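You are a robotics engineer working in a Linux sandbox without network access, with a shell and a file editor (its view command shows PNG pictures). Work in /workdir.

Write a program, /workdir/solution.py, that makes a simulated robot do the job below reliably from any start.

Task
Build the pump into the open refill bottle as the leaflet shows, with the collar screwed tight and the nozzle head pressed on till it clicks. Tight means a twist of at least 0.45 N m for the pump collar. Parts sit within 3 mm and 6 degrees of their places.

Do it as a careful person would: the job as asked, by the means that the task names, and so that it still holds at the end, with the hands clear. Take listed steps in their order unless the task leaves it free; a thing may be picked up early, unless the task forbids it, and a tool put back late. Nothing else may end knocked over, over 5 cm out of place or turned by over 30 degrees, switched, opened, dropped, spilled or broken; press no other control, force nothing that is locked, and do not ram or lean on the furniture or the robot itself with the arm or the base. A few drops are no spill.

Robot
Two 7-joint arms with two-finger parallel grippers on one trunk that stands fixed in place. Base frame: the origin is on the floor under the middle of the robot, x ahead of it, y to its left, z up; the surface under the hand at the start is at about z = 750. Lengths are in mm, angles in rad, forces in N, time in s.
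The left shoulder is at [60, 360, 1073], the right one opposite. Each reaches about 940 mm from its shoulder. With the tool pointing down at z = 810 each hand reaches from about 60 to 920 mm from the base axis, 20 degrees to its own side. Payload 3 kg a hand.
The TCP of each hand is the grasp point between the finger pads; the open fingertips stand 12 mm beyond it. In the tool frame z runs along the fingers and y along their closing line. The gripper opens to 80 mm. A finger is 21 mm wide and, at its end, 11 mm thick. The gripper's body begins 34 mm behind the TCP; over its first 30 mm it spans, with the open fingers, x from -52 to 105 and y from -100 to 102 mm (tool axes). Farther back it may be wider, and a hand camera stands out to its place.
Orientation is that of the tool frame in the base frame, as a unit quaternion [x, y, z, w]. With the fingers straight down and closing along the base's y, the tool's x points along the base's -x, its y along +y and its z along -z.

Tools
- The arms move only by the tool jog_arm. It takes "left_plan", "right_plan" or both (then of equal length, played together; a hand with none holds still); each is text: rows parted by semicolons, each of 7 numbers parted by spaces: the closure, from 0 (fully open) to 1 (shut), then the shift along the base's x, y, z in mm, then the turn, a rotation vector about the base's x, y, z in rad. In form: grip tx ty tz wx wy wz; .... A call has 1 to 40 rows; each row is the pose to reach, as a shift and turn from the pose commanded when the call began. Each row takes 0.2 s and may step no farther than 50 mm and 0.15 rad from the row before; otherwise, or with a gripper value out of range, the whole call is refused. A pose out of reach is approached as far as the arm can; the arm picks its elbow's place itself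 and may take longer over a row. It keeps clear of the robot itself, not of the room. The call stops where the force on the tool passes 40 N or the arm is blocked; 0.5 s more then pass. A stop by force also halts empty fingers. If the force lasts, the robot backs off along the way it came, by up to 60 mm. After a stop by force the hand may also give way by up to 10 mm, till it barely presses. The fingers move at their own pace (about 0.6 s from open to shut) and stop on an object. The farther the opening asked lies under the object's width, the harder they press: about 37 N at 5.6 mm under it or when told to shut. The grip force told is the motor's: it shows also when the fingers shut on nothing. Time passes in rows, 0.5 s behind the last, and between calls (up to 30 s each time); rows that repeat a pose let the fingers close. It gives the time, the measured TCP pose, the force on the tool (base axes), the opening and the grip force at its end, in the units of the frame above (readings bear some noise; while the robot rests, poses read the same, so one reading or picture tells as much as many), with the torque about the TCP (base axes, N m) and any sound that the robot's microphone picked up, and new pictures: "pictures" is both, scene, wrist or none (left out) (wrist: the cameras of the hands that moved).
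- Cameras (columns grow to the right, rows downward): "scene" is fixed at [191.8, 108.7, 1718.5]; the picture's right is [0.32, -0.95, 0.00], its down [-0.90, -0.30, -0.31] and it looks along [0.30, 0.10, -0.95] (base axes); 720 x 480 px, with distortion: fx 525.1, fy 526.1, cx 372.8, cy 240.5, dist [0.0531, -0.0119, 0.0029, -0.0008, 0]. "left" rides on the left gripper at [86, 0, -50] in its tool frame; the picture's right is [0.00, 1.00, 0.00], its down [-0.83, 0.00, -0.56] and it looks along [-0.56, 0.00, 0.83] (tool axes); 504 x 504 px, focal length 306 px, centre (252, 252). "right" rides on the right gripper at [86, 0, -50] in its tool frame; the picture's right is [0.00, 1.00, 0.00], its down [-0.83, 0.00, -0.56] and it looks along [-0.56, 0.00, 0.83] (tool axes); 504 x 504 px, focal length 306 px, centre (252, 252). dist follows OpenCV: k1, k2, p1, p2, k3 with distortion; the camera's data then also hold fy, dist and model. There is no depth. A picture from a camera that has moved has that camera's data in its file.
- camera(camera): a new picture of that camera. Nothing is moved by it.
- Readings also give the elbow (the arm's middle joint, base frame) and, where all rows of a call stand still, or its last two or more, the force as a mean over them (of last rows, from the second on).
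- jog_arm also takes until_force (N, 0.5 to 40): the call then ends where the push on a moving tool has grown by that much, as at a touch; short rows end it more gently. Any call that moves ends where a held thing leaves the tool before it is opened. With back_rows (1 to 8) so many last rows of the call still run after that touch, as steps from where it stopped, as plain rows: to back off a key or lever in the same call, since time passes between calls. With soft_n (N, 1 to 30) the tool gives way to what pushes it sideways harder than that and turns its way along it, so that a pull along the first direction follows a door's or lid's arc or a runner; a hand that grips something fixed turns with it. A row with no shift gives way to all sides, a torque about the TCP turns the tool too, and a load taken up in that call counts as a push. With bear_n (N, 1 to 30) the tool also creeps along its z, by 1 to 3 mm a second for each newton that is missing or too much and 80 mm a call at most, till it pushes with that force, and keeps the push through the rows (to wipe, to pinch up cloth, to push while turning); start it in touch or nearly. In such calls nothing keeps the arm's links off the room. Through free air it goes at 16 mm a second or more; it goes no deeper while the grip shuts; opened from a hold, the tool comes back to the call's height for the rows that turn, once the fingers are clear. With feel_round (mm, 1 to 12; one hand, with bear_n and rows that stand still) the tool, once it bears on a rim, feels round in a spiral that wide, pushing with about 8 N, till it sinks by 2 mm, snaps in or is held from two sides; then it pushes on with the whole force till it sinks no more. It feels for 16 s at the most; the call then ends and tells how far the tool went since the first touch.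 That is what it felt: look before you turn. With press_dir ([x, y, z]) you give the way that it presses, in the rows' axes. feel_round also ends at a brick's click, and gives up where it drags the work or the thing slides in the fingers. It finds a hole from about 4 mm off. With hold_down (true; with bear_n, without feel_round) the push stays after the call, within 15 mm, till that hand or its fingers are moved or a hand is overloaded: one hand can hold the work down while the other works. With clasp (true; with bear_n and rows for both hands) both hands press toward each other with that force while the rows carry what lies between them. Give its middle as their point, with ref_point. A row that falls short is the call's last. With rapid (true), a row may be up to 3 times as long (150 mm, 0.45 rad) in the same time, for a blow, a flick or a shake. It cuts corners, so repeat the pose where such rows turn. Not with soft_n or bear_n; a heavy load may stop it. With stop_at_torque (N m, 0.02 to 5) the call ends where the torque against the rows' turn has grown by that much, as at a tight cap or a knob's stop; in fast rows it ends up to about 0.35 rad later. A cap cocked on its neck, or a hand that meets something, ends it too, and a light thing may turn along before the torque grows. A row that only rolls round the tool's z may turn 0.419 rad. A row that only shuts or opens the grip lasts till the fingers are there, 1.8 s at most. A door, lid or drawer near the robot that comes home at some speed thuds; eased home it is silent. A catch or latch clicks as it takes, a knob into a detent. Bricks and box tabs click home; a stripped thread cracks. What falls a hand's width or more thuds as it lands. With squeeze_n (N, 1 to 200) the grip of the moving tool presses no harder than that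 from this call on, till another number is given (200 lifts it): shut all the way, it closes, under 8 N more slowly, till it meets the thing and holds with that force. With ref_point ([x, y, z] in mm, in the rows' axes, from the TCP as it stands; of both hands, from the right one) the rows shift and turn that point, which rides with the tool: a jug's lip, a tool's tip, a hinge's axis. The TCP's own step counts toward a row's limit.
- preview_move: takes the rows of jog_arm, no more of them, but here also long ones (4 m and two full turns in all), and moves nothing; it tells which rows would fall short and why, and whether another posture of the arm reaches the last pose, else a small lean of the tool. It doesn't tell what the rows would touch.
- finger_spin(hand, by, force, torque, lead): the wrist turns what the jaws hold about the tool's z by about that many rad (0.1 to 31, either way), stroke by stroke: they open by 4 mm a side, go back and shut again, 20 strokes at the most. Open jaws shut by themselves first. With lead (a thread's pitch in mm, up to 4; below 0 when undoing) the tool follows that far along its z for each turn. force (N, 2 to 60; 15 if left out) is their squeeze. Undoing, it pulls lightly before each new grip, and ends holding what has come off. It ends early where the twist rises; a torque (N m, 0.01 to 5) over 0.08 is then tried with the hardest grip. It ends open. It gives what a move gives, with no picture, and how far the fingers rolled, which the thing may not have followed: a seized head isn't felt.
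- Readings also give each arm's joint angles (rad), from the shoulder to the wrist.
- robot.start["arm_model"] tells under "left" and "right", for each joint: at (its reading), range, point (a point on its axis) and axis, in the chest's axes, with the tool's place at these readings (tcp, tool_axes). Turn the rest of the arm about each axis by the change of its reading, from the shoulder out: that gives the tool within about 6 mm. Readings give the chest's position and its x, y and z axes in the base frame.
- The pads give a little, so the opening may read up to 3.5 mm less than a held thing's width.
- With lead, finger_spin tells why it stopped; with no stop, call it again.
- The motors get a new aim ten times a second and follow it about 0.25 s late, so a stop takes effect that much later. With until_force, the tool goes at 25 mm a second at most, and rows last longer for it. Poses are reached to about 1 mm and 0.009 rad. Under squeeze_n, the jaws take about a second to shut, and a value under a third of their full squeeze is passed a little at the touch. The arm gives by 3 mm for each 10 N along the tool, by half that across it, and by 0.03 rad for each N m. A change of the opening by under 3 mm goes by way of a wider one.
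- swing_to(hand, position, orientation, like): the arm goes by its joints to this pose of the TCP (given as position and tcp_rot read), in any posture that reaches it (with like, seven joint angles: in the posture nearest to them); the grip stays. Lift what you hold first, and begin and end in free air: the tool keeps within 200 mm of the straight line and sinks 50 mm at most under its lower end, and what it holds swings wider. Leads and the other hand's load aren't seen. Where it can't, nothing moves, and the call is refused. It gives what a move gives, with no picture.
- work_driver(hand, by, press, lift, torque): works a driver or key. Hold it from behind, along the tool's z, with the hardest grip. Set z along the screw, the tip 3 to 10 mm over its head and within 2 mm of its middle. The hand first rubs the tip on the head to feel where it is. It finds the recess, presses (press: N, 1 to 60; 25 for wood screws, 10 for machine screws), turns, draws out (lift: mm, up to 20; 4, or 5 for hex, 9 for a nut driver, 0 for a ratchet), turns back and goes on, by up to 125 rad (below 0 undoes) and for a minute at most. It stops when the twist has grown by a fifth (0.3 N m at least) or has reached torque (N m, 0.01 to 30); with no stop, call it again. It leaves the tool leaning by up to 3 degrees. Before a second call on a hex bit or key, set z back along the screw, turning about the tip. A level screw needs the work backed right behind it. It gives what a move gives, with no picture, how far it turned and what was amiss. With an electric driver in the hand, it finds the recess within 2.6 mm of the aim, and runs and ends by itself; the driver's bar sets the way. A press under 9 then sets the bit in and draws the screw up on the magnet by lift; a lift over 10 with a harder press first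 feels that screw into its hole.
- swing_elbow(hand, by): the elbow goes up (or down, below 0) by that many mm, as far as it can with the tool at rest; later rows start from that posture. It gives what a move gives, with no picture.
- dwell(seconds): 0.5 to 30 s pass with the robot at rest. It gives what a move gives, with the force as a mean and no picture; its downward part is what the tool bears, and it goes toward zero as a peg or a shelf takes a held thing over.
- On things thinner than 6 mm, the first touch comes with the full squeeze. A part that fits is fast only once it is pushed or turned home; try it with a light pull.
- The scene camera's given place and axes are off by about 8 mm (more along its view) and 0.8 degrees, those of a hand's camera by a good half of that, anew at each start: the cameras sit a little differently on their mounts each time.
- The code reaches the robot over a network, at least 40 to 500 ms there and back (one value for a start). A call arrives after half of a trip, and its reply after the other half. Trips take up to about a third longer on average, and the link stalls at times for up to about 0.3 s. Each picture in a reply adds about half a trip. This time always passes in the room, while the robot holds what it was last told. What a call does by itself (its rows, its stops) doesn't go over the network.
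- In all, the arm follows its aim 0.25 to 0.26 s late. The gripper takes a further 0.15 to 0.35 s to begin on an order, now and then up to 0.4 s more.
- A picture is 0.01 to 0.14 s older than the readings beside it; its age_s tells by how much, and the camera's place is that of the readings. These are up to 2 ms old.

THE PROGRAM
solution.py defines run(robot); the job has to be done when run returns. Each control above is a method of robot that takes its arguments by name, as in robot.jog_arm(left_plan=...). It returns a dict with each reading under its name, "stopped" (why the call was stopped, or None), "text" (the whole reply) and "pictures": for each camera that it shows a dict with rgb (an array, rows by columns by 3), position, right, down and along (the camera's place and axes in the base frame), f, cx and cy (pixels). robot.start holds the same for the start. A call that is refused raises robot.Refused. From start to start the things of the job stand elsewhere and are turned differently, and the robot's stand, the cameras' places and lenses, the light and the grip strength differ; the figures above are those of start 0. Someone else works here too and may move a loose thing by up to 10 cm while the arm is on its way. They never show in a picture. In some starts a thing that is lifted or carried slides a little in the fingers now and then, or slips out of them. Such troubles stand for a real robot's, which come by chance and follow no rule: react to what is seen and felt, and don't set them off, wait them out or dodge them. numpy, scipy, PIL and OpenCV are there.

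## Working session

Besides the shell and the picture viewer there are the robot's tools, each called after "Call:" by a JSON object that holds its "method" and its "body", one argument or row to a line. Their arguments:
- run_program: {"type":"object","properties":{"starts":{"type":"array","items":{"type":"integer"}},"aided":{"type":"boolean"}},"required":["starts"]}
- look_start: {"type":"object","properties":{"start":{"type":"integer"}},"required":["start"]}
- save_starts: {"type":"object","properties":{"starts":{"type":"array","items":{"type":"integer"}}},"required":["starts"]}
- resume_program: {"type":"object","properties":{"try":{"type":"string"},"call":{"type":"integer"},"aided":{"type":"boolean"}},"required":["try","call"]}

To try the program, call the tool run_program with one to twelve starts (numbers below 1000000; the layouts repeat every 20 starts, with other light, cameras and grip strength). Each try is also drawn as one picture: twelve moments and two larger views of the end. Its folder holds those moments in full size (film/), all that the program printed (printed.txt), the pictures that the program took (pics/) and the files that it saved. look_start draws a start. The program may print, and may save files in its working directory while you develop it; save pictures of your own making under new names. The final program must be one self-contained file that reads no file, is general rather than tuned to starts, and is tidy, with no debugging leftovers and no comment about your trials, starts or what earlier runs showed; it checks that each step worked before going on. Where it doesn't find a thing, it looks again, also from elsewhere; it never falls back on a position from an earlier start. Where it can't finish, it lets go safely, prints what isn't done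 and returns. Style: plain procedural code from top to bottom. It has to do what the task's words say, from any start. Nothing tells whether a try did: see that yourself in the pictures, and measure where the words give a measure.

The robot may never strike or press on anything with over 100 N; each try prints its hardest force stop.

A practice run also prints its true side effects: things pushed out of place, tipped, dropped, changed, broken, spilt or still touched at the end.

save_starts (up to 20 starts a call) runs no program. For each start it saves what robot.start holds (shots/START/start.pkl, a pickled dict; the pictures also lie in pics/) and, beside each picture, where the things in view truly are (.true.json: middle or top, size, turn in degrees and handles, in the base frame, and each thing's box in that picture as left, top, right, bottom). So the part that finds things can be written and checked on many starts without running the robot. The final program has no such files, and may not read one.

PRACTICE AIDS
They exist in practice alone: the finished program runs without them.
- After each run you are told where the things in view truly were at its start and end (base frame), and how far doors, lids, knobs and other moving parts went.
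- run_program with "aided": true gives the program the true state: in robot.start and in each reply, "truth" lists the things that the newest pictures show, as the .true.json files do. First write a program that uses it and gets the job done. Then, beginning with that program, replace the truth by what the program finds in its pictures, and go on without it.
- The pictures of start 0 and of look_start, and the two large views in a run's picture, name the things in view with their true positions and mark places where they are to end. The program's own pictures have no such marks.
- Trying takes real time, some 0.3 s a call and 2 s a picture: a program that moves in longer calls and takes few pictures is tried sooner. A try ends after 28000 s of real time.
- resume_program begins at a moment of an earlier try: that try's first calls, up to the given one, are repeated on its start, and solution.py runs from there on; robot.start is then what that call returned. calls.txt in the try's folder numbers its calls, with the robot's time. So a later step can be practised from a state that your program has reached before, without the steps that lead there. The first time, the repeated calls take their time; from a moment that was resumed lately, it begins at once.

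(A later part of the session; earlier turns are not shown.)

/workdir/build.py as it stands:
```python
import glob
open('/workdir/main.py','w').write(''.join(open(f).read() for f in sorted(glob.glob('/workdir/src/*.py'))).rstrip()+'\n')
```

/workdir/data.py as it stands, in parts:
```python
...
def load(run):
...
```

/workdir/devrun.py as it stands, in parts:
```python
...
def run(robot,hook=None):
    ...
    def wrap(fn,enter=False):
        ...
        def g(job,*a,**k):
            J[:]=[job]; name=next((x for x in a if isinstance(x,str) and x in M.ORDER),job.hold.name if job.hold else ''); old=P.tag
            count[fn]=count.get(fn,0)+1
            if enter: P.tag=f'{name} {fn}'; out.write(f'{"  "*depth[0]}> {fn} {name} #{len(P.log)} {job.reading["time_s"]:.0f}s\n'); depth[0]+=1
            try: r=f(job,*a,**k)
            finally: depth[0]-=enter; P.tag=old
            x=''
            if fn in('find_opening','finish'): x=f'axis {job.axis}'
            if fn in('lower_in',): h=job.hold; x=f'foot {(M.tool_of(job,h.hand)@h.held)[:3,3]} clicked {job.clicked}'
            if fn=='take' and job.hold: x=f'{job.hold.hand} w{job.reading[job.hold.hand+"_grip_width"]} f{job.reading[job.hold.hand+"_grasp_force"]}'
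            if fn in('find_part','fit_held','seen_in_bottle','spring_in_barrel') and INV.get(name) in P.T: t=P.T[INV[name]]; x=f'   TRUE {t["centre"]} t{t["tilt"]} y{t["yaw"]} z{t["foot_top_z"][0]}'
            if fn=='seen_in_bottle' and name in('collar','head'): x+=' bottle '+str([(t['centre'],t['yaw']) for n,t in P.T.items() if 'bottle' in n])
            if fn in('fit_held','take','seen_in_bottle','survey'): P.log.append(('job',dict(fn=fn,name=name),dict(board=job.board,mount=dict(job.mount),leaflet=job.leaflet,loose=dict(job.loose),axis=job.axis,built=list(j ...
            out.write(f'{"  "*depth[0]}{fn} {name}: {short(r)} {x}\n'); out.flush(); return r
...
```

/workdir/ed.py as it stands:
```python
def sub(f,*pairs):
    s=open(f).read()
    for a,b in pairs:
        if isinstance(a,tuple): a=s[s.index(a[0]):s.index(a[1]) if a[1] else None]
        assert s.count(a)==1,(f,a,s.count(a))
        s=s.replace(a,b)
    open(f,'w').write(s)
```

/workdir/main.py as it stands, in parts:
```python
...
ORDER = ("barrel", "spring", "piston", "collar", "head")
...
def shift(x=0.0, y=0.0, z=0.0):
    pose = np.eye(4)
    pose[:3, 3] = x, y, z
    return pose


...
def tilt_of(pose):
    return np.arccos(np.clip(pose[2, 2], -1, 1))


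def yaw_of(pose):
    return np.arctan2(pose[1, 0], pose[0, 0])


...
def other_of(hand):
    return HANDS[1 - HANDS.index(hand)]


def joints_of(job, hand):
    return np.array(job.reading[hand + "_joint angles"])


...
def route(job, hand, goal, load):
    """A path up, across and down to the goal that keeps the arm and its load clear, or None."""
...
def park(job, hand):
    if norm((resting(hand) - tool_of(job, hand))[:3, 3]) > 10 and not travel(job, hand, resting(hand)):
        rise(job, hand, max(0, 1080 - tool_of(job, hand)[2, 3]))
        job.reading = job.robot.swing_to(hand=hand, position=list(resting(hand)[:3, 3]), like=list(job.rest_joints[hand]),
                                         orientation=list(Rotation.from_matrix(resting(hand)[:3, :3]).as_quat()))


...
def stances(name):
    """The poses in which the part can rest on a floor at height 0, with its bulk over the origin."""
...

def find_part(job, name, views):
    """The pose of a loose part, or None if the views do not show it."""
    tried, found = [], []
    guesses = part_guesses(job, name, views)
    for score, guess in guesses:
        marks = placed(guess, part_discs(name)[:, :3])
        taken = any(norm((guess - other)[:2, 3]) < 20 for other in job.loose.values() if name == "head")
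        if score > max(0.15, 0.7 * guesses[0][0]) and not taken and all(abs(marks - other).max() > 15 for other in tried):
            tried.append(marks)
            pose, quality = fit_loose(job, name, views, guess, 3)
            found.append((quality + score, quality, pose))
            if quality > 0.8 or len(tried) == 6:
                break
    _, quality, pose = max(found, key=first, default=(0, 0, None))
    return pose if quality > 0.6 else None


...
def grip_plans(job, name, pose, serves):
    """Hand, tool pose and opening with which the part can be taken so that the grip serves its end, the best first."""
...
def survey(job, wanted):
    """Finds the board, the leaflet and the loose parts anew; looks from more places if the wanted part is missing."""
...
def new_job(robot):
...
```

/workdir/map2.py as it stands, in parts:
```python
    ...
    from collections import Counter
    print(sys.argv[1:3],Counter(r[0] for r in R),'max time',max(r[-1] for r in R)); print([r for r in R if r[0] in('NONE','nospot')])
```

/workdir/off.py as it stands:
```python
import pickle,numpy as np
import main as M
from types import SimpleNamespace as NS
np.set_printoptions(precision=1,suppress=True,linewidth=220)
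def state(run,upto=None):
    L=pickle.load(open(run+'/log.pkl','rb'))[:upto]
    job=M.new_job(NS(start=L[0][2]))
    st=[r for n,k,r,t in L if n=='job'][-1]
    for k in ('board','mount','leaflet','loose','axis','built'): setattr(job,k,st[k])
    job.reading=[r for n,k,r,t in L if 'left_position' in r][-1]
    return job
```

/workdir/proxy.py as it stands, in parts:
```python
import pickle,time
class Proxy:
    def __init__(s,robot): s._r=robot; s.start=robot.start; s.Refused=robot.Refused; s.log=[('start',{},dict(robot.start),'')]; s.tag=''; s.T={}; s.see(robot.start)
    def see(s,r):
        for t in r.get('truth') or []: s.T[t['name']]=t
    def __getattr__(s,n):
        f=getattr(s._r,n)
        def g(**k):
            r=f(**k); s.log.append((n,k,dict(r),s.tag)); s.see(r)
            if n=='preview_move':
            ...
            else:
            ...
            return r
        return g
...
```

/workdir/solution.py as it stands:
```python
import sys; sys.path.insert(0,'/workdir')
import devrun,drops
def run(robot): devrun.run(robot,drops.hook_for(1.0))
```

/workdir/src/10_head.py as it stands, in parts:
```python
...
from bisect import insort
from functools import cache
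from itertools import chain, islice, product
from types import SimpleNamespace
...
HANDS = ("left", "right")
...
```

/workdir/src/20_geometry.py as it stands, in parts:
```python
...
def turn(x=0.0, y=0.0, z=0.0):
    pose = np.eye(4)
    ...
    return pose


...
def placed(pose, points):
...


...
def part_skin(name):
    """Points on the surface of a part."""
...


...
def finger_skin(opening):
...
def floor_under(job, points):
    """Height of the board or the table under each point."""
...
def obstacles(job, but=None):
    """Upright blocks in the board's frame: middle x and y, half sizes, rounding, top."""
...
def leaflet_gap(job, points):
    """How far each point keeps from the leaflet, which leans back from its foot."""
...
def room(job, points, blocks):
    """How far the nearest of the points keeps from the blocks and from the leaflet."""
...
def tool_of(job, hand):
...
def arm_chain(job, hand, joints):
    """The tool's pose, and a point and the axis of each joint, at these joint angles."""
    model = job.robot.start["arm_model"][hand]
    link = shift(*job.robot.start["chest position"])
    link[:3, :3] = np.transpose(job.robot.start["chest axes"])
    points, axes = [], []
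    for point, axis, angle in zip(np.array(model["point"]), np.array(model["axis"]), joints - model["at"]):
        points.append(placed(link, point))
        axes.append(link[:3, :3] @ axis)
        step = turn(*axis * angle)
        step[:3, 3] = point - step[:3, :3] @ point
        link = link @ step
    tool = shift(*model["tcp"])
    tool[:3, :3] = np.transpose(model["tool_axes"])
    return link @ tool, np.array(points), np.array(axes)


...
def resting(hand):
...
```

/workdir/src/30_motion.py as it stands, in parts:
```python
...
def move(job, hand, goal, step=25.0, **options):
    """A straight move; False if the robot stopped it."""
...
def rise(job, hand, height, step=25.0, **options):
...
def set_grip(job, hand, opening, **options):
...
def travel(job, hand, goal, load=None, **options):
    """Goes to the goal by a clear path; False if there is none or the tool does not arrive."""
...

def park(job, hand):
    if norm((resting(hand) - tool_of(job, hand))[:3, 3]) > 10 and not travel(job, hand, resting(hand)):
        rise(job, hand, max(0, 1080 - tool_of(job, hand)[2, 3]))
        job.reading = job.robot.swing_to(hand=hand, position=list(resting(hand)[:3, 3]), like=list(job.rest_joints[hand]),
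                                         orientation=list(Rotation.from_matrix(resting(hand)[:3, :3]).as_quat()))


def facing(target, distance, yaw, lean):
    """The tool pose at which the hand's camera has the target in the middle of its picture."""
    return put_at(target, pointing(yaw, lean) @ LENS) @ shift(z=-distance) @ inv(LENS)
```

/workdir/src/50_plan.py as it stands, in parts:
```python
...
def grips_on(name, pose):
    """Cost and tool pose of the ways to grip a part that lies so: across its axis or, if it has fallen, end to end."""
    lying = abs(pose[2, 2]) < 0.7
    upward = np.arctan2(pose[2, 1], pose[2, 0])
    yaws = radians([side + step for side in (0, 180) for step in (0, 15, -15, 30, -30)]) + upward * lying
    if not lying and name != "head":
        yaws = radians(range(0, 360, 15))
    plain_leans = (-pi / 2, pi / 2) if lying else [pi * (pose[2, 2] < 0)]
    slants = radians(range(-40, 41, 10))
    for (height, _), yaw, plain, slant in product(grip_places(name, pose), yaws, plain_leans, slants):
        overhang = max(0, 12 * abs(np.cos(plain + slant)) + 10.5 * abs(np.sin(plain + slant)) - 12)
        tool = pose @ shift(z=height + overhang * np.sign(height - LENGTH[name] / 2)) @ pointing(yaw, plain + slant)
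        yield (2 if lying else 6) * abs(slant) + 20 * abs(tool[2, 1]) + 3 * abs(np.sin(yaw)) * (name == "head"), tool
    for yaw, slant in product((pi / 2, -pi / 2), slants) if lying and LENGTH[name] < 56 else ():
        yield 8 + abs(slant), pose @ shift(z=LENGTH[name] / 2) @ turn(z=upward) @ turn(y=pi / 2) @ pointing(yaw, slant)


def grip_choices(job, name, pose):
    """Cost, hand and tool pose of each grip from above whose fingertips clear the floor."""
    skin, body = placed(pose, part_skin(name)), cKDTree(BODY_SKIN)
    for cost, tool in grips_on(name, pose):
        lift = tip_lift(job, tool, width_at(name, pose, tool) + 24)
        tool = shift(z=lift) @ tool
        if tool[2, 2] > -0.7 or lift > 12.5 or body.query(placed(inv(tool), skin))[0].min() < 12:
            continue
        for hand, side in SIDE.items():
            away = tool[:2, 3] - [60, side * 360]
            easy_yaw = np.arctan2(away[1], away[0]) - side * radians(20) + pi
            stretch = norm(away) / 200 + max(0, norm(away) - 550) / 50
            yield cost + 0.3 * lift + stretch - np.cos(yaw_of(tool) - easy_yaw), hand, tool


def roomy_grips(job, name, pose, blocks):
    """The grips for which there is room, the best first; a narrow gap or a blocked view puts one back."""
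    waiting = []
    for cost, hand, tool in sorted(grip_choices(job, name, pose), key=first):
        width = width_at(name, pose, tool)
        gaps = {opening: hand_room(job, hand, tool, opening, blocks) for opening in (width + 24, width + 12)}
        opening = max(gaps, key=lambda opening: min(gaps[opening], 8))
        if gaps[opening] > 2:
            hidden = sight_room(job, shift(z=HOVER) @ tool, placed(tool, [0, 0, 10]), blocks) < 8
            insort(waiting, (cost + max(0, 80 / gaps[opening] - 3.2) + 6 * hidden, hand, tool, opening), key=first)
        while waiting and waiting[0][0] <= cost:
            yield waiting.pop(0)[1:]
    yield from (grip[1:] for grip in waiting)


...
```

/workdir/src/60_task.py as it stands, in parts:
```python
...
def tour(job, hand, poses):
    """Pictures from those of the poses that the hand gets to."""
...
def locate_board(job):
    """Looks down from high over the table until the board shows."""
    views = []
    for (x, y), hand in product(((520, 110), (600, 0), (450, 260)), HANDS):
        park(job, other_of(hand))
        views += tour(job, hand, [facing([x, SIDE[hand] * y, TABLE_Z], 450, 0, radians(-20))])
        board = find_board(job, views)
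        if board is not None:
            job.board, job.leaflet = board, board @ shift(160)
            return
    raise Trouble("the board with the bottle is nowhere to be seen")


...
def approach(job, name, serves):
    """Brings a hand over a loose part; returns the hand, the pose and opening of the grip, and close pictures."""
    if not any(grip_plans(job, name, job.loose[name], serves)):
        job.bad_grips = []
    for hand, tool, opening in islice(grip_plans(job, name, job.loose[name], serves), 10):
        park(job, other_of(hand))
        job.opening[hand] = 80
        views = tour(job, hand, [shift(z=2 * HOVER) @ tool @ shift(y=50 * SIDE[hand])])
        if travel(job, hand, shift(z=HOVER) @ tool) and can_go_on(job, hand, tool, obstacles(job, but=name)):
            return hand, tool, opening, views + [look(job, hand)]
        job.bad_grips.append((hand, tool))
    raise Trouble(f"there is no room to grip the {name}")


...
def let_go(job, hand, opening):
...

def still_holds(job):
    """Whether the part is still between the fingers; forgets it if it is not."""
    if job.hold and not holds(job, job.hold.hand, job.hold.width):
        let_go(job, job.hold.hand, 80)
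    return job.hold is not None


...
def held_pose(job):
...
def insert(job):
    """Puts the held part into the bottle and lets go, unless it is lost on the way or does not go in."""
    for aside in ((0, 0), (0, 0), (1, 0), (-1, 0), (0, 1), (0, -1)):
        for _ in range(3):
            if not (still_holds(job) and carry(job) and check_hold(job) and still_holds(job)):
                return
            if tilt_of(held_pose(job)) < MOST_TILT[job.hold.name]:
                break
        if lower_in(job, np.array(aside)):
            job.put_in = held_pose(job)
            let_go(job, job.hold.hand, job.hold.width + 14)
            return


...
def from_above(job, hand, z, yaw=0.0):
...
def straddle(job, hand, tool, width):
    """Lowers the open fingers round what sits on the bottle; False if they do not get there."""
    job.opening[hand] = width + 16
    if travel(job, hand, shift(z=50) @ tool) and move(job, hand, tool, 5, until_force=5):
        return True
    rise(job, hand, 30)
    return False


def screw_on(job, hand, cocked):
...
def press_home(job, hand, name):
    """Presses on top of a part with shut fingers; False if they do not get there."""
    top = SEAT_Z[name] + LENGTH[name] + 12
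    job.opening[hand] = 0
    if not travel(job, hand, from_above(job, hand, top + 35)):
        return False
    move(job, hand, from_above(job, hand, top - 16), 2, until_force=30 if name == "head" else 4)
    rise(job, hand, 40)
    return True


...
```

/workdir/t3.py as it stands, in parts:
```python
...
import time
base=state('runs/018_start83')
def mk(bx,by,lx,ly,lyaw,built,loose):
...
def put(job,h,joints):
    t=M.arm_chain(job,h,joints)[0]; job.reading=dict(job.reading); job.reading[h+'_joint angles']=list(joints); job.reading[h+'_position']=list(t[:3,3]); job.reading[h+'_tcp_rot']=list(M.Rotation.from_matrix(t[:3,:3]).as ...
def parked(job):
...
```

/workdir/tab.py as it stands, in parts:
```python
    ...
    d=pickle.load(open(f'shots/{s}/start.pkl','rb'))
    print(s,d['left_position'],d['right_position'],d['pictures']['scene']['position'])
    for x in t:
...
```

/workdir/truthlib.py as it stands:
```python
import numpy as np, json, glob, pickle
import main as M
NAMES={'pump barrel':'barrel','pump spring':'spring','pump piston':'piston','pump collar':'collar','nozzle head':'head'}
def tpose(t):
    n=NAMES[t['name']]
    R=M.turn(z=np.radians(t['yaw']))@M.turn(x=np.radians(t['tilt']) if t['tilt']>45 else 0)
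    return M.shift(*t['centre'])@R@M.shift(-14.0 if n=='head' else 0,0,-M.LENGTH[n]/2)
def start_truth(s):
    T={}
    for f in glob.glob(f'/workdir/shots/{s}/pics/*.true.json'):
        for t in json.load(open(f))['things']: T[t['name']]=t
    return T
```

```bash
cd /workdir; cat > exp2.py <<'E'
import main as M, numpy as np, pickle, sys
from types import SimpleNamespace as NS
from proxy import Proxy
np.set_printoptions(precision=2,suppress=True,linewidth=220)
def fresh(robot,layout,built,bx,by):
    P=Proxy(robot); P.out=sys.stdout; P.start=pickle.load(open(f'/workdir/shots/{layout}/start.pkl','rb'))
    job=M.new_job(P); job.reading=robot.start; job.built=list(M.ORDER[:built]); job.board=M.shift(bx,by); job.leaflet=job.board@M.shift(160); job.axis=np.array([bx+10.,by]); return job,P
def run(robot):
    job,P=fresh(robot,18,1,483,29)
    print({h:M.joints_of(job,h) for h in M.HANDS})
    M.survey(job,'spring'); p=job.loose['spring']; print(p,job.board,job.leaflet)
    pickle.dump({k:v for k,v in vars(job).items() if k!='robot'},open('job.pkl','wb'))
    for h,tool,o in M.grip_plans(job,'spring',p,M.can_seat):
        M.park(job,M.other_of(h)); print(h,round(np.degrees(M.tilt_of(tool))),round(np.degrees(M.yaw_of(tool))),M.route(job,h,M.shift(z=60)@tool,None) is not None,M.joints_of(job,h))
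E
printf "import sys; sys.path.insert(0,'/workdir')\nimport exp2\ndef run(robot): exp2.run(robot)\n" > solution.py
```

```text
(no output)
```

Call:
{"method": "resume_program", "body": {
  "try": "runs/022_start118",
  "call": 216
}}

```text
start 118: the program ran to its end; ended at 469 s after 36 calls; force stops 0; side effects: none; picture: runs/023_start118/film.png
truly, at the start (base frame, mm): pump barrel middle [490.0, 154.0, 782.0], turned -90.0 degrees; pump spring middle [564.0, 31.0, 776.0], turned -143.0 degrees; pump piston middle [363.0, 114.0, 782.0], turned -51.0 degrees; pump collar middle [365.0, 175.0, 774.0], turned 40.0 degrees; nozzle head middle [328.0, -17.0, 761.0], turned 94.0 degrees; refill bottle middle [493.0, 29.0, 826.0], turned -90.0 degrees; pump board middle [483.0, 29.0, 766.0], turned -90.0 degrees; pump leaflet middle [811.0, -85.0, 883.0], turned -73.0 degrees; wipes box middle [513.0, 530.0, 758.0], turned -95.0 degrees; lens box middle [408.0, 535.0, 759.0], turned -86.0 degrees
truly, at the end (base frame, mm): pump barrel middle [488.0, 154.0, 782.0], turned -90.0 degrees; pump spring middle [592.0, 57.0, 763.0], turned -66.0 degrees; pump piston middle [363.0, 114.0, 782.0], turned -51.0 degrees; pump collar middle [365.0, 175.0, 774.0], turned 40.0 degrees; nozzle head middle [328.0, -17.0, 761.0], turned 94.0 degrees; refill bottle middle [493.0, 29.0, 826.0], turned -90.0 degrees; pump board middle [483.0, 29.0, 766.0], turned -90.0 degrees; lens box middle [408.0, 535.0, 759.0], turned -86.0 degrees; wipes box middle [513.0, 530.0, 758.0], turned -95.0 degrees
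truly, parts that move: brown mailer right inner wall turns from 90 (shut) to 0 (open) degrees: -0 at the start, -0 to -0 on the way, -0 at the end; brown mailer right wall top turns from 90 (shut) to 0 (open) degrees: -0 at the start, -0 to -0 on the way, -0 at the end; brown mailer right outer wall turns from 90 (shut) to 0 (open) degrees: -0 at the start, -0 to -0 on the way, -0 at the end
{'left': array([ 2.25,  0.87, -2.53,  2.55,  0.46,  1.38, -1.34]), 'right': array([ 1.04,  0.09, -0.14,  2.15,  0.02,  0.9 ,  1.67])}
[[  0.41   0.01  -0.91 609.92]
 [ -0.91  -0.01  -0.41  64.97]
 [ -0.01   1.    -0.   762.88]
 [  0.     0.     0.     1.  ]] [[  1.    -0.     0.   482.71]
 [  0.     1.     0.    28.8 ]
 [  0.     0.     1.     0.  ]
 [  0.     0.     0.     1.  ]] [[   0.96   -0.29    0.    720.  ]
 [   0.29    0.96    0.   -112.  ]
 [   0.      0.      1.      0.  ]
 [   0.      0.      0.      1.  ]]
```

```bash
cd /workdir; export OMP_NUM_THREADS=1; python - <<'E'
from t3 import *
st=pickle.load(open(f'shots/18/start.pkl','rb')); print(np.array(st['arm_model']['left']['range']).T)
loose={'collar':M.shift(364.4,175,756),'head':M.shift(328.7,-31.3,750.3)@M.turn(z=1.64),'piston':M.shift(362.7,113.9,756.6),'spring':M.shift(566.5,45.5,755.7)}
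job=mk(483,29,720,-112,17,1,dict(loose)); j2=M.new_job(NS(start=st)); job.robot=j2.robot; job.rest_joints=j2.rest_joints; parked(job)
put(job,'left',np.array([ 2.25,  0.87, -2.53,  2.55,  0.46,  1.38, -1.34])); print(M.tool_of(job,'left')[:3,3])
for h,tool,o in M.grip_plans(job,'spring',loose['spring'],M.can_seat):
    print(h,round(np.degrees(M.tilt_of(tool))),round(np.degrees(M.yaw_of(tool))),M.route(job,h,M.shift(z=60)@tool,None) is not None,end=' | ')
import glob
for f in glob.glob('runs/*/log.pkl'):
    L=pickle.load(open(f,'rb')); out=[]
    for n,k,r,t in L:
        if 'left_position' in r:
            for h in M.HANDS:
                if np.linalg.norm(np.array(r[h+'_position'])-M.resting(h)[:3,3])<10:
                    q=tuple(np.round(r[h+'_joint angles'],1)[[0,1,2]].tolist())
                    if (h[0],q) not in out: out.append((h[0],q))
    if out: print(f,out)
E
```

```text
[[-2.9 -1.7 -2.9  0.1 -2.9 -0.6 -3.6]
 [ 2.9  1.7  2.9  3.   2.9  3.1  2.1]]
[ 398.3  400.1 1122.7]
left 160 -15 False | right 160 -15 True | left 150 -30 False | right 150 -30 True | left 170 0 False | right 170 0 True | left 140 -120 True | runs/015_start55/log.pkl [('r', (0.1, -0.7, -0.2)), ('l', (0.4, -0.7, -0.4)), ('r', (0.4, -0.8, -0.4)), ('l', (0.2, -0.7, -0.3))]
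runs/014_start38/log.pkl [('l', (0.1, -0.7, -0.2)), ('r', (0.1, -0.7, -0.2)), ('l', (0.4, -0.8, -0.4)), ('r', (0.5, -0.8, -0.5)), ('r', (0.4, -0.8, -0.4)), ('l', (2.2, 0.9, -2.5)), ('r', (0.3, -0.7, -0.4)), ('l', (2.3, 0.9, -2.5)), ('r', (0.3, -0.7, -0.3)), ('l', (-0.1, -0.7, -0.0)), ('r', (-0.1, -0.7, -0.0))]Traceback (most recent call last):
  File "<stdin>", line 11, in <module>
ValueError: not enough values to unpack (expected 4, got 2)
```

```bash
cd /workdir; python - <<'E'
from ed import sub
sub('src/10_head.py',('from functools import cache\n','from contextlib import suppress\nfrom functools import cache\n'))
sub('src/30_motion.py',
 (('def park(job, hand):','def facing'),
'''def park(job, hand):
    """Takes the arm back to its resting pose, and to its resting posture if it has left that."""
    rest = resting(hand)
    stuck = norm((rest - tool_of(job, hand))[:3, 3]) > 10 and not travel(job, hand, rest)
    if stuck:
        rise(job, hand, max(0, 1080 - tool_of(job, hand)[2, 3]))
    if stuck or abs(joints_of(job, hand) - job.rest_joints[hand]).max() > 1:
        with suppress(job.robot.Refused):
            job.reading = job.robot.swing_to(hand=hand, position=list(rest[:3, 3]), like=list(job.rest_joints[hand]),
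                                             orientation=list(Rotation.from_matrix(rest[:3, :3]).as_quat()))


'''))
sub('src/60_task.py',
 ('''        park(job, other_of(hand))
        job.opening[hand] = 80
        views = tour(''','''        job.opening[hand] = 80
        for either in HANDS:
            park(job, either)
        views = tour('''),
 ('''            job.put_in = held_pose(job)
            let_go(job, job.hold.hand, job.hold.width + 14)
            return
''','''            job.put_in = held_pose(job)
            back_out(job, job.hold.hand, job.hold.width + 14)
            return
'''),
 ('''def still_holds(job):''','''def back_out(job, hand, opening):
    """Lets go and draws the fingers out along their length, so that they hook under nothing."""
    job.hold = None
    set_grip(job, hand, opening)
    move(job, hand, tool_of(job, hand) @ shift(z=-45), 15)


def still_holds(job):'''),
 ('''    rise(job, hand, 30)
    return False
''','''    rise(job, hand, 30)
    park(job, hand)
    return False
'''),
 ('''    if not travel(job, hand, from_above(job, hand, top + 35)):
''','''    park(job, hand)
    if not travel(job, hand, from_above(job, hand, top + 35)):
'''))
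sub('src/50_plan.py',
 ('''        if gaps[opening] > 2:
''','''        if gaps[opening] > 2 and room(job, placed(tool, finger_skin(width)), blocks) > 2:
'''))
E
python build.py; cat > exp3.py <<'E'
from exp2 import *
def run(robot):
    job,P=fresh(robot,18,1,483,29); job.leaflet=M.shift(720,-112)@M.turn(z=0.3)
    for h in M.HANDS:
        print(h,M.joints_of(job,h)); M.park(job,h); print(M.joints_of(job,h),M.tool_of(job,h)[:3,3],job.reading['time_s'],job.reading['stopped'])
E
printf "import sys; sys.path.insert(0,'/workdir')\nimport exp3\ndef run(robot): exp3.run(robot)\n" > solution.py; ls shots/3 shots/3/pics; python -c "
import json;print(json.load(open('/workdir/shots/3/pics/000_scene.true.json')))" | cut -c1-700
```

```text
shots/3:
pics
start.pkl

shots/3/pics:
000_left.json
000_left.png
000_left.true.json
000_right.json
000_right.png
000_right.true.json
000_scene.json
000_scene.png
000_scene.true.json
{'time_s': 0.0, 'things': [{'name': 'pump barrel', 'centre': [640.0, 254.0, 782.0], 'size': [35.0, 35.0, 150.0], 'yaw': -90.0, 'tilt': 90, 'foot_top_z': [764.0, 800.0], 'box': [245, 207, 273, 276]}, {'name': 'pump spring', 'centre': [583.0, -93.0, 770.0], 'size': [15.0, 14.0, 40.0], 'yaw': 15.0, 'tilt': 0, 'foot_top_z': [750.0, 790.0], 'box': [415, 209, 424, 219]}, {'name': 'pump piston', 'centre': [514.0, -119.0, 776.0], 'size': [17.0, 17.0, 52.0], 'yaw': -167.0, 'tilt': 0, 'foot_top_z': [750.0, 802.0], 'box': [436, 236, 446, 245]}, {'name': 'pump collar', 'centre': [453.0, 11.0, 768.0], 'size': [42.0, 42.0, 36.0], 'yaw': 37.0, 'tilt': 0, 'foot_top_z': [750.0, 785.0], 'box': [384, 276, 404,
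```

Call:
{"method": "resume_program", "body": {
  "try": "runs/022_start118",
  "call": 216
}}

```text
start 118: the program ran to its end; ended at 428 s after 3 calls; force stops 0; side effects: none; picture: runs/024_start118/film.png
truly, at the start (base frame, mm): pump barrel middle [490.0, 154.0, 782.0], turned -90.0 degrees; pump spring middle [564.0, 31.0, 776.0], turned -143.0 degrees; pump piston middle [363.0, 114.0, 782.0], turned -51.0 degrees; pump collar middle [365.0, 175.0, 774.0], turned 40.0 degrees; nozzle head middle [328.0, -17.0, 761.0], turned 94.0 degrees; refill bottle middle [493.0, 29.0, 826.0], turned -90.0 degrees; pump board middle [483.0, 29.0, 766.0], turned -90.0 degrees; pump leaflet middle [811.0, -85.0, 883.0], turned -73.0 degrees; wipes box middle [513.0, 530.0, 758.0], turned -95.0 degrees; lens box middle [408.0, 535.0, 759.0], turned -86.0 degrees
truly, at the end (base frame, mm): pump barrel middle [488.0, 154.0, 782.0], turned -90.0 degrees; pump spring middle [592.0, 57.0, 763.0], turned -66.0 degrees; pump piston middle [363.0, 114.0, 782.0], turned -51.0 degrees; pump collar middle [365.0, 175.0, 774.0], turned 40.0 degrees; nozzle head middle [328.0, -17.0, 761.0], turned 94.0 degrees; bottle brush middle [478.0, -495.0, 812.0], turned -90.0 degrees; washed cap middle [411.0, -435.0, 767.0], turned -90.0 degrees; washed cap middle [411.0, -495.0, 767.0], turned -90.0 degrees; short peg middle [518.0, -450.0, 780.0], turned -90.0 degrees; washed cap middle [411.0, -555.0, 767.0], turned -90.0 degrees; long peg middle [593.0, -435.0, 795.0], turned -90.0 degrees; short peg middle [518.0, -540.0, 780.0], turned -90.0 degrees; lens box middle [408.0, 535.0, 759.0], turned -86.0 degrees; peg board middle [503.0,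 -495.0, 764.0], turned -90.0 degrees; long peg middle [593.0, -495.0, 795.0], turned -90.0 degrees; wipes box middle [513.0, 530.0, 758.0], turned -95.0 degrees
left [ 2.25  0.87 -2.53  2.55  0.46  1.38 -1.34]
[ 0.09 -0.7  -0.17  2.55 -0.11  1.29 -0.8 ] [ 400.1  400.5 1130.6] 424.4 None
right [ 1.04  0.09 -0.14  2.15  0.02  0.9   1.67]
[ 0.83 -0.97 -0.72  2.53 -0.58  1.47 -0.34] [ 397.9 -401.  1125.6] 428.3 None
```

```bash
cd /workdir; python - <<'E'
from ed import sub
sub('src/60_task.py',('tool_of(job, hand) @ shift(z=-45), 15)','tool_of(job, hand) @ shift(z=-45), 15, until_force=6)'))
E
python build.py; cat > lay.py <<'E'
import json,glob,re,numpy as np
from truthlib import NAMES
LAY={}
for s in range(20):
    T={}
    for f in glob.glob(f'/workdir/shots/{s}/pics/*.true.json'):
        for t in json.load(open(f))['things']: T[t['name']]=t
    LAY[s]=T
if __name__=='__main__':
    for s,T in LAY.items():
        b=T.get('pump board',{}).get('centre'); l=T.get('pump leaflet',{})
        print(s,b,l.get('centre'),l.get('yaw'),{v[:3]:(int(T[k]['centre'][0]-b[0]),int(T[k]['centre'][1]-b[1])) for k,v in NAMES.items() if k in T and b and v!='barrel'})
E
python lay.py
```

```text
0 [483.0, 129.0, 766.0] None None {'spr': (19, 195), 'pis': (-58, 76), 'col': (-35, -168), 'hea': (-109, 27)}
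1 [583.0, 79.0, 766.0] None None {'spr': (149, -157), 'pis': (-143, -238), 'col': (-72, 44), 'hea': (-110, -120)}
2 [483.0, -21.0, 766.0] [836.0, 44.0, 883.0] -99.0 {'spr': (149, -67), 'pis': (-162, -59), 'col': (-64, -3), 'hea': (44, -190)}
3 [633.0, 129.0, 766.0] None None {'spr': (-50, -222), 'pis': (-119, -248), 'col': (-180, -118), 'hea': (155, -141)}
4 [633.0, 79.0, 766.0] None None {'spr': (-53, 180), 'pis': (-47, 36), 'col': (108, -12), 'hea': (-122, 79)}
5 [583.0, 79.0, 766.0] [852.0, 203.0, 883.0] -84.0 {'spr': (94, -229), 'pis': (13, 82), 'col': (152, -234), 'hea': (-2, -182)}
6 None [824.0, 66.0, 883.0] -101.0 {}
7 [483.0, 79.0, 766.0] None None {'spr': (-90, 22), 'pis': (27, 172), 'col': (-64, 265), 'hea': (-27, -171)}
8 [583.0, 29.0, 766.0] [910.0, 163.0, 883.0] -98.0 {'spr': (21, -179), 'pis': (-116, -67), 'col': (43, -257), 'hea': (142, -106)}
9 [483.0, -21.0, 766.0] [782.0, 47.0, 883.0] -85.0 {'spr': (-74, 224), 'pis': (60, -238), 'col': (-132, -194), 'hea': (-25, -99)}
10 [483.0, 29.0, 766.0] [837.0, -57.0, 883.0] -93.0 {'spr': (-108, -102), 'pis': (118, -260), 'col': (-20, -154), 'hea': (145, -140)}
11 [633.0, 129.0, 766.0] None None {'spr': (-49, 192), 'pis': (68, -256), 'col': (86, -14), 'hea': (4, -125)}
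12 [483.0, 79.0, 766.0] [793.0, 182.0, 883.0] -103.0 {'spr': (64, 42), 'pis': (-35, -253), 'col': (123, -52), 'hea': (16, -190)}
13 [533.0, 29.0, 766.0] [897.0, 44.0, 883.0] -93.0 {'spr': (-35, -109), 'pis': (74, -23), 'col': (93, -106), 'hea': (-102, -161)}
14 [483.0, 29.0, 766.0] [830.0, 63.0, 883.0] -89.0 {'spr': (66, -62), 'pis': (-21, -230), 'col': (114, 1), 'hea': (121, -131)}
15 [583.0, 79.0, 766.0] [851.0, 9.0, 883.0] -94.0 {'spr': (-4, -278), 'pis': (-29, -152), 'col': (76, 32), 'hea': (-143, -115)}
16 [483.0, -71.0, 766.0] [837.0, 47.0, 883.0] -89.0 {'spr': (12, -188), 'pis': (105, 40), 'col': (-139, 42), 'hea': (82, -208)}
17 [583.0, -21.0, 766.0] None None {'spr': (-92, 115), 'pis': (65, -77), 'col': (-79, -188), 'hea': (80, -194)}
18 [483.0, 29.0, 766.0] None None {'spr': (81, 2), 'pis': (-120, 85), 'col': (-118, 146), 'hea': (-155, -46)}
19 [433.0, 29.0, 766.0] [817.0, 2.0, 883.0] -91.0 {'spr': (101, 51), 'pis': (148, -92), 'col': (-86, 20), 'hea': (126, -172)}
```

```bash
cd /workdir; cat > map3.py <<'E'
from off import *
import sys,time,glob,re
from multiprocessing import Pool
base=state('runs/018_start83')
LAY={}
for f in sorted(glob.glob('runs/*/dev.txt')):
    s=int(re.search(r'start(\d+)',f)[1])%20; t=open(f).read()
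    m=re.search(r'find_leaflet : \[\s*(\S+)\s+(\S+)\s+\S+\] t0.0 y(\S+)',t); d={}
    for n in M.ORDER:
        k=re.search(r'find_part '+n+r':.*TRUE \[(\S+), (\S+), (\S+)\] t\S+ y(\S+)',t)
        if k: d[n]=[float(x) for x in k.groups()]
    if m and len(d)==5 and s not in LAY: LAY[s]=(tuple(map(float,m.groups())),d)
def sample(seed,mode):
    rng=np.random.default_rng(seed); s=sorted(LAY)[seed%len(LAY)]; (lx,ly,lyaw),d=LAY[s]; name=M.ORDER[rng.integers(mode=='moved',5)]
    job=NS(**vars(base)); bx,by=d['barrel'][0]-7,d['barrel'][1]-125; job.board=M.shift(bx,by); job.leaflet=M.shift(lx,ly)@M.turn(z=np.radians(lyaw)); job.axis=np.array([bx+10.,by]); job.built=list(M.ORDER[:M.ORDER.index(name)]); job.bad_grips=[]
    job.loose={n:M.shift(*d[n][:2],756)@M.turn(z=np.radians(d[n][3])) for n in M.ORDER[M.ORDER.index(name)+1:]}
    st=[p for p in M.stances(name) if (abs(p[2,2])<0.7 if mode=='fallen' else p[2,2]>0.7)][-36 if name=='barrel' else 0:]
    while 1:
        a,r=rng.uniform(0,7),rng.uniform(30,100) if mode=='moved' else rng.uniform(0,80); u=0 if mode=='moved' or rng.random()<.5 else rng.random()
        x,y=np.array(d[name][:2])*(1-u)+u*job.axis+r*np.array([np.cos(a),np.sin(a)])
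        p=M.shift(x,y,0)@st[rng.integers(len(st))]; p[2,3]+=M.floor_under(job,M.placed(p,M.part_skin(name))).max()
        if M.room(job,M.placed(p,M.part_skin(name)),M.obstacles(job))>(12 if mode=='moved' else 1) and x>bx-175: break
    job.loose[name]=p
    return job,name,p,(seed,s,name,round(x-bx),round(y-by),round(np.degrees(np.arctan2(p[1,2],p[0,2]) if mode=='fallen' else M.yaw_of(p))),round(M.leaflet_gap(job,np.array([x,y,750.]))))
def cell(seed):
    job,name,p,info=sample(seed,sys.argv[1]); t=time.time()
    r='seat' if any(M.grip_plans(job,name,p,M.can_seat)) else 'shift' if any(M.grip_plans(job,name,p,M.can_shift)) else 'nospot' if any(M.grip_plans(job,name,p,lambda *a:True)) else 'NONE'
    return (r,*info,round(time.time()-t))
if __name__=='__main__':
  with Pool(2) as P:
    R=P.map(cell,eval(sys.argv[2]),1)
    from collections import Counter
    print(len(LAY),sys.argv[1],Counter(r[0] for r in R),'max time',max(r[-1] for r in R))
    for r in R:
        if r[0] in('NONE','nospot'): print(*r,end=' | ')
    print()
E
export OMP_NUM_THREADS=1; time python map3.py moved 'range(300)'
```

```text
20 moved Counter({'seat': 291, 'NONE': 8, 'shift': 1}) max time 8
NONE 50 10 head 207 -170 -80 44 2 | NONE 115 15 collar 102 17 0 69 8 | NONE 152 12 collar 115 -20 0 60 8 | NONE 164 4 collar 126 26 0 49 8 | NONE 170 10 head 227 -103 -80 28 1 | NONE 204 4 collar 108 19 0 66 8 | NONE 240 0 head -62 32 -130 270 2 | NONE 257 17 head 144 -219 -100 39 2 | 
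real	1m44.374s
user	3m0.143s
sys	0m21.945s
```

```bash
cd /workdir; export OMP_NUM_THREADS=1; time python map3.py fallen 'range(200)'
```

```text
20 fallen Counter({'seat': 126, 'shift': 53, 'NONE': 21}) max time 29
NONE 6 6 piston 140 6 100 79 1 | NONE 12 12 collar 137 -47 0 34 5 | NONE 25 5 piston 30 82 -40 137 3 | NONE 29 9 head -24 -98 -50 224 1 | NONE 44 4 collar 85 22 -50 88 4 | NONE 54 14 spring 95 -44 -120 147 6 | NONE 64 4 piston -52 33 -120 216 3 | NONE 68 8 piston 58 -20 80 138 3 | NONE 88 8 piston -21 -76 -20 204 3 | NONE 98 18 spring 86 0 -120 94 6 | NONE 102 2 piston -62 -63 120 274 3 | NONE 120 0 spring 32 90 -150 193 5 | NONE 124 4 head -49 48 160 213 1 | NONE 125 5 piston -17 72 -150 182 3 | NONE 132 12 head 58 -67 10 102 1 | NONE 135 15 piston -48 -52 100 205 3 | NONE 152 12 collar 26 -82 20 128 4 | NONE 161 1 head -60 -54 -120 236 1 | NONE 175 15 collar 71 29 110 99 4 | NONE 183 3 head 210 -139 -130 19 1 | NONE 184 4 spring -44 -21 -90 210 5 | 
real	5m19.467s
user	9m3.569s
sys	1m16.943s
```

```bash
cd /workdir; cp src/50_plan.py /tmp/50_plan.bak; python - <<'E'
from ed import sub
sub('src/50_plan.py',
 ('for step in (0, 15, -15, 30, -30)]','for step in range(-45, 46, 15)]'),
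 ('slants = radians(range(-40, 41, 10))','slants = radians(range(-60, 61, 10))'),
 ('if tool[2, 2] > -0.7 or lift','if tool[2, 2] > -0.48 or lift'))
E
python build.py; export OMP_NUM_THREADS=1; python map3.py moved '[50,115,152,164,170,204,240,257]';  python map3.py fallen '[6,12,25,29,44,54,64,68,88,98,102,120,124,125,132,135,152,161,175,183,184]'
```

```text
20 moved Counter({'seat': 4, 'NONE': 4}) max time 14
NONE 115 15 collar 102 17 0 69 13 | NONE 152 12 collar 115 -20 0 60 14 | NONE 164 4 collar 126 26 0 49 14 | NONE 204 4 collar 108 19 0 66 14 | 
20 fallen Counter({'NONE': 19, 'nospot': 2}) max time 8
NONE 6 6 piston 140 6 100 79 1 | NONE 12 12 collar 137 -47 0 34 6 | NONE 25 5 piston 30 82 -40 137 4 | nospot 29 9 head -24 -98 -50 224 2 | NONE 44 4 collar 85 22 -50 88 5 | NONE 54 14 spring 95 -44 -120 147 7 | NONE 64 4 piston -52 33 -120 216 4 | NONE 68 8 piston 58 -20 80 138 4 | NONE 88 8 piston -21 -76 -20 204 4 | NONE 98 18 spring 86 0 -120 94 7 | NONE 102 2 piston -62 -63 120 274 4 | NONE 120 0 spring 32 90 -150 193 8 | NONE 124 4 head -49 48 160 213 2 | NONE 125 5 piston -17 72 -150 182 4 | NONE 132 12 head 58 -67 10 102 2 | NONE 135 15 piston -48 -52 100 205 4 | NONE 152 12 collar 26 -82 20 128 6 | nospot 161 1 head -60 -54 -120 236 2 | NONE 175 15 collar 71 29 110 99 6 | NONE 183 3 head 210 -139 -130 19 1 | NONE 184 4 spring -44 -21 -90 210 8 | 
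```

```bash
cd /workdir; export OMP_NUM_THREADS=1; cat > t4.py <<'E'
from map3 import *
def c(seed):
    job,name,p,info=sample(seed,'fallen'); out=[]
    j2=NS(**vars(job)); j2.loose={name:p}
    out.append('alone' if any(M.grip_plans(j2,name,p,lambda *a:True)) else '')
    mid=M.placed(p,[0,0,M.LENGTH[name]/2])
    for a in (20,-20,40,-40):
        q=M.shift(*mid)@M.turn(z=np.radians(a))@M.shift(*-mid)@p
        if any(M.grip_plans(job,name,q,lambda *a:True)): out.append(a); break
    return info[:5],out
with Pool(2) as P:
    for r in P.map(c,[6,12,25,44,54,64,68,88,98,102,120,124,125,132,135,152,175,183,184],1): print(*r[0],r[1],end=' | ')
E
python t4.py
```

```text
6 6 piston 140 6 ['', 40] | 12 12 collar 137 -47 ['', 20] | 25 5 piston 30 82 [''] | 44 4 collar 85 22 [''] | 54 14 spring 95 -44 ['alone', 20] | 64 4 piston -52 33 ['', -20] | 68 8 piston 58 -20 [''] | 88 8 piston -21 -76 ['', -20] | 98 18 spring 86 0 ['', 20] | 102 2 piston -62 -63 ['', 40] | 120 0 spring 32 90 ['', -20] | 124 4 head -49 48 [''] | 125 5 piston -17 72 ['', -40] | 132 12 head 58 -67 ['', 20] | 135 15 piston -48 -52 ['', 40] | 152 12 collar 26 -82 ['', 20] | 175 15 collar 71 29 [''] | 183 3 head 210 -139 [''] | 184 4 spring -44 -21 ['', -40] | 
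```

```bash
cd /workdir
python - <<'E'
from ed import sub
sub('devrun.py',("            if fn=='take' and job.hold:","""            if fn=='take' and not r: x=' '.join(f"{n[:3]}:{[rr[h+'_grip_width'] for h in M.HANDS if h+'_plan' in kk]}{'!' if rr.get('stopped') else ''}" for n,kk,rr,_ in P.log[-8:] if n in('jog_arm','camera'))
            if fn=='take' and job.hold:"""))
E
printf "import sys; sys.path.insert(0,'/workdir')\nimport devrun,drops\ndef run(robot): devrun.run(robot,drops.hook_for(1.0,names=('collar','head')))\n" > solution.py
```

```text
(no output)
```

Call:
{"method": "run_program", "body": {
  "starts": [136,137,138,130],
  "aided": true
}}

```text
start 136: the program ran to its end; ended at 743 s after 402 calls; force stops 0; side effects: none; picture: runs/025_start136/film.png
truly, at the start (base frame, mm): pump barrel middle [490.0, 54.0, 782.0], turned -90.0 degrees; pump spring middle [495.0, -259.0, 776.0], turned 159.0 degrees; pump piston middle [588.0, -31.0, 782.0], turned 104.0 degrees; pump collar middle [344.0, -29.0, 771.0], turned 25.0 degrees; nozzle head middle [565.0, -279.0, 767.0], turned -74.0 degrees; long peg middle [593.0, -535.0, 795.0], turned -90.0 degrees; bottle brush middle [478.0, -595.0, 812.0], turned -90.0 degrees; short peg middle [518.0, -550.0, 780.0], turned -90.0 degrees; refill bottle middle [493.0, -71.0, 826.0], turned -90.0 degrees; long peg middle [593.0, -595.0, 795.0], turned -90.0 degrees; peg board middle [503.0, -595.0, 764.0], turned -90.0 degrees; long peg middle [593.0, -655.0, 795.0], turned -90.0 degrees; short peg middle [518.0, -640.0, 780.0], turned -90.0 degrees; pump board middle [483.0, -71.0, 766.0], turned -90.0 degrees; washed cap middle [411.0, -595.0, 767.0], turned -90.0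 degrees
truly, at the end (base frame, mm): pump piston middle [492.0, -71.0, 926.0], turned 100.0 degrees; pump collar middle [493.0, -70.0, 900.0], turned 146.0 degrees; nozzle head middle [492.0, -85.0, 952.0], turned -92.0 degrees; bottle brush middle [478.0, -595.0, 812.0], turned -90.0 degrees; lens box middle [408.0, 435.0, 759.0], turned -86.0 degrees; washed cap middle [411.0, -535.0, 767.0], turned -90.0 degrees; wipes box middle [513.0, 430.0, 758.0], turned -95.0 degrees; short peg middle [518.0, -550.0, 780.0], turned -90.0 degrees; washed cap middle [411.0, -595.0, 767.0], turned -90.0 degrees; brown mailer right inner wall middle [446.0, 554.0, 751.0], turned to -0.0 degrees (shut 90.0, open 0.0); long peg middle [593.0, -535.0, 795.0], turned -90.0 degrees; brown mailer right wall top middle [446.0, 585.0, 751.0], turned to -0.0 degrees (shut 90.0, open 0.0); long peg middle [593.0, -595.0, 795.0], turned -90.0 degrees; peg board middle [503.0, -595.0, 764.0], turned -90.0 degrees; brown mailer right outer wall middle [446.0, 618.0, 751.0], turned to -0.0 degrees (shut 90.0, open 0.0); washed cap middle [411.0, -655.0, 767.0], turned -90.0 degrees
truly, parts that move: brown mailer right inner wall turns from 90 (shut) to 0 (open) degrees: -0 at the start, -0 to -0 on the way, -0 at the end; brown mailer right wall top turns from 90 (shut) to 0 (open) degrees: -0 at the start, -0 to -0 on the way, -0 at the end; brown mailer right outer wall turns from 90 (shut) to 0 (open) degrees: -0 at the start, -0 to -0 on the way, -0 at the end; brown mailer right front ear turns from 90 (shut) to 0 (open) degrees: -0 at the start, -0 to -0 on the way, -0 at the end
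5 {'survey': 3, 'take': 7, 'check_': 5, 'lower_': 5, 'screw_': 1, 'press_': 0, 'set_do': 0, 'turn_s': 2} real 916 cpu 124

start 137: the program ran to its end; ended at 1329 s after 685 calls; force stops 0; side effects: none; picture: runs/025_start137/film.png
truly, at the start (base frame, mm): pump barrel middle [590.0, 104.0, 782.0], turned -90.0 degrees; pump spring middle [491.0, 94.0, 776.0], turned 178.0 degrees; pump piston middle [648.0, -98.0, 782.0], turned -149.0 degrees; pump collar middle [504.0, -209.0, 774.0], turned 112.0 degrees; nozzle head middle [663.0, -215.0, 767.0], turned 150.0 degrees; refill bottle middle [593.0, -21.0, 826.0], turned -90.0 degrees; pump board middle [583.0, -21.0, 766.0], turned -90.0 degrees; washed cap middle [511.0, -485.0, 767.0], turned -90.0 degrees; short peg middle [618.0, -500.0, 780.0], turned -90.0 degrees; pump leaflet middle [859.0, -93.0, 883.0], turned -87.0 degrees; long peg middle [693.0, -485.0, 795.0], turned -90.0 degrees
truly, at the end (base frame, mm): pump piston middle [592.0, -21.0, 926.0], turned 109.0 degrees; pump collar middle [592.0, -21.0, 900.0], turned -50.0 degrees; nozzle head middle [591.0, -35.0, 952.0], turned -93.0 degrees; bottle brush middle [578.0, -545.0, 812.0], turned -90.0 degrees; washed cap middle [511.0, -485.0, 767.0], turned -90.0 degrees; lens box middle [508.0, 485.0, 759.0], turned -86.0 degrees; washed cap middle [511.0, -545.0, 767.0], turned -90.0 degrees; short peg middle [618.0, -500.0, 780.0], turned -90.0 degrees; washed cap middle [511.0, -605.0, 767.0], turned -90.0 degrees; wipes box middle [613.0, 480.0, 758.0], turned -95.0 degrees
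5 {'survey': 8, 'take': 13, 'check_': 6, 'lower_': 5, 'screw_': 2, 'press_': 0, 'set_do': 8, 'turn_s': 0} real 2356 cpu 415

start 138: the program ran to its end; ended at 462 s after 274 calls; force stops 0; side effects: rp collar on the floor; picture: runs/025_start138/film.png
truly, at the start (base frame, mm): pump barrel middle [490.0, 154.0, 782.0], turned -90.0 degrees; pump spring middle [564.0, 31.0, 776.0], turned -143.0 degrees; pump piston middle [363.0, 114.0, 782.0], turned -51.0 degrees; pump collar middle [365.0, 175.0, 774.0], turned 40.0 degrees; nozzle head middle [328.0, -17.0, 761.0], turned 94.0 degrees; refill bottle middle [493.0, 29.0, 826.0], turned -90.0 degrees; pump leaflet middle [811.0, -84.0, 883.0], turned -73.0 degrees; pump board middle [483.0, 29.0, 766.0], turned -90.0 degrees; wipes box middle [513.0, 530.0, 758.0], turned -95.0 degrees; lens box middle [408.0, 535.0, 759.0], turned -86.0 degrees
truly, at the end (base frame, mm): pump barrel middle [495.0, 29.0, 839.0], turned 71.0 degrees; pump piston middle [495.0, 29.0, 926.0], turned -7.0 degrees; nozzle head middle [328.0, -17.0, 761.0], turned 94.0 degrees; bottle brush middle [478.0, -495.0, 812.0], turned -90.0 degrees; washed cap middle [411.0, -435.0, 767.0], turned -90.0 degrees; washed cap middle [411.0, -495.0, 767.0], turned -90.0 degrees; short peg middle [518.0, -450.0, 780.0], turned -90.0 degrees; long peg middle [593.0, -435.0, 795.0], turned -90.0 degrees; washed cap middle [411.0, -555.0, 767.0], turned -90.0 degrees; lens box middle [408.0, 535.0, 759.0], turned -86.0 degrees; short peg middle [518.0, -540.0, 780.0], turned -90.0 degrees; long peg middle [593.0, -495.0, 795.0], turned -90.0 degrees; peg board middle [503.0, -495.0, 764.0], turned -90.0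 degrees; long peg middle [593.0, -555.0, 795.0], turned -90.0 degrees
truly, parts that move: brown mailer right inner wall turns from 90 (shut) to 0 (open) degrees: -0 at the start, -0 to -0 on the way, -0 at the end
Not done: collar, head; the collar is nowhere to be seen
3 {'survey': 2, 'take': 4, 'check_': 3, 'lower_': 3, 'screw_': 0, 'press_': 0, 'set_do': 0, 'turn_s': 0} real 558 cpu 121

start 130: the program ran to its end; ended at 700 s after 368 calls; force stops 0; side effects: none; picture: runs/025_start130/film.png
truly, at the start (base frame, mm): pump barrel middle [490.0, 154.0, 782.0], turned -90.0 degrees; pump spring middle [375.0, -73.0, 776.0], turned -115.0 degrees; pump piston middle [601.0, -231.0, 776.0], turned 2.0 degrees; pump collar middle [463.0, -125.0, 774.0], turned 150.0 degrees; nozzle head middle [628.0, -111.0, 761.0], turned 131.0 degrees; refill bottle middle [493.0, 29.0, 826.0], turned -90.0 degrees; long peg middle [593.0, -435.0, 795.0], turned -90.0 degrees; pump board middle [483.0, 29.0, 766.0], turned -90.0 degrees; bottle brush middle [478.0, -495.0, 812.0], turned -90.0 degrees; pump leaflet middle [837.0, -57.0, 883.0], turned -93.0 degrees; short peg middle [518.0, -450.0, 780.0], turned -90.0 degrees; long peg middle [593.0, -495.0, 795.0], turned -90.0 degrees; peg board middle [503.0, -495.0, 764.0], turned -90.0 degrees; long peg middle [593.0, -555.0, 795.0], turned -90.0 degrees; short peg middle [518.0, -540.0, 780.0], turned -90.0 degrees
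truly, at the end (base frame, mm): pump piston middle [493.0, 29.0, 926.0], turned 5.0 degrees; pump collar middle [493.0, 30.0, 900.0], turned -57.0 degrees; nozzle head middle [492.0, 15.0, 952.0], turned -93.0 degrees; bottle brush middle [478.0, -495.0, 812.0], turned -90.0 degrees; washed cap middle [411.0, -435.0, 767.0], turned -90.0 degrees; washed cap middle [411.0, -495.0, 767.0], turned -90.0 degrees; short peg middle [518.0, -450.0, 780.0], turned -90.0 degrees; long peg middle [593.0, -435.0, 795.0], turned -90.0 degrees; washed cap middle [411.0, -555.0, 767.0], turned -90.0 degrees; lens box middle [408.0, 535.0, 759.0], turned -86.0 degrees; short peg middle [518.0, -540.0, 780.0], turned -90.0 degrees; long peg middle [593.0, -495.0, 795.0], turned -90.0 degrees; peg board middle [503.0, -495.0, 764.0], turned -90.0 degrees; wipes box middle [513.0, 530.0, 758.0], turned -95.0 degrees; long peg middle [593.0, -555.0, 795.0], turned -90.0 degrees
5 {'survey': 3, 'take': 7, 'check_': 5, 'lower_': 5, 'screw_': 1, 'press_': 0, 'set_do': 0, 'turn_s': 0} real 845 cpu 125
```

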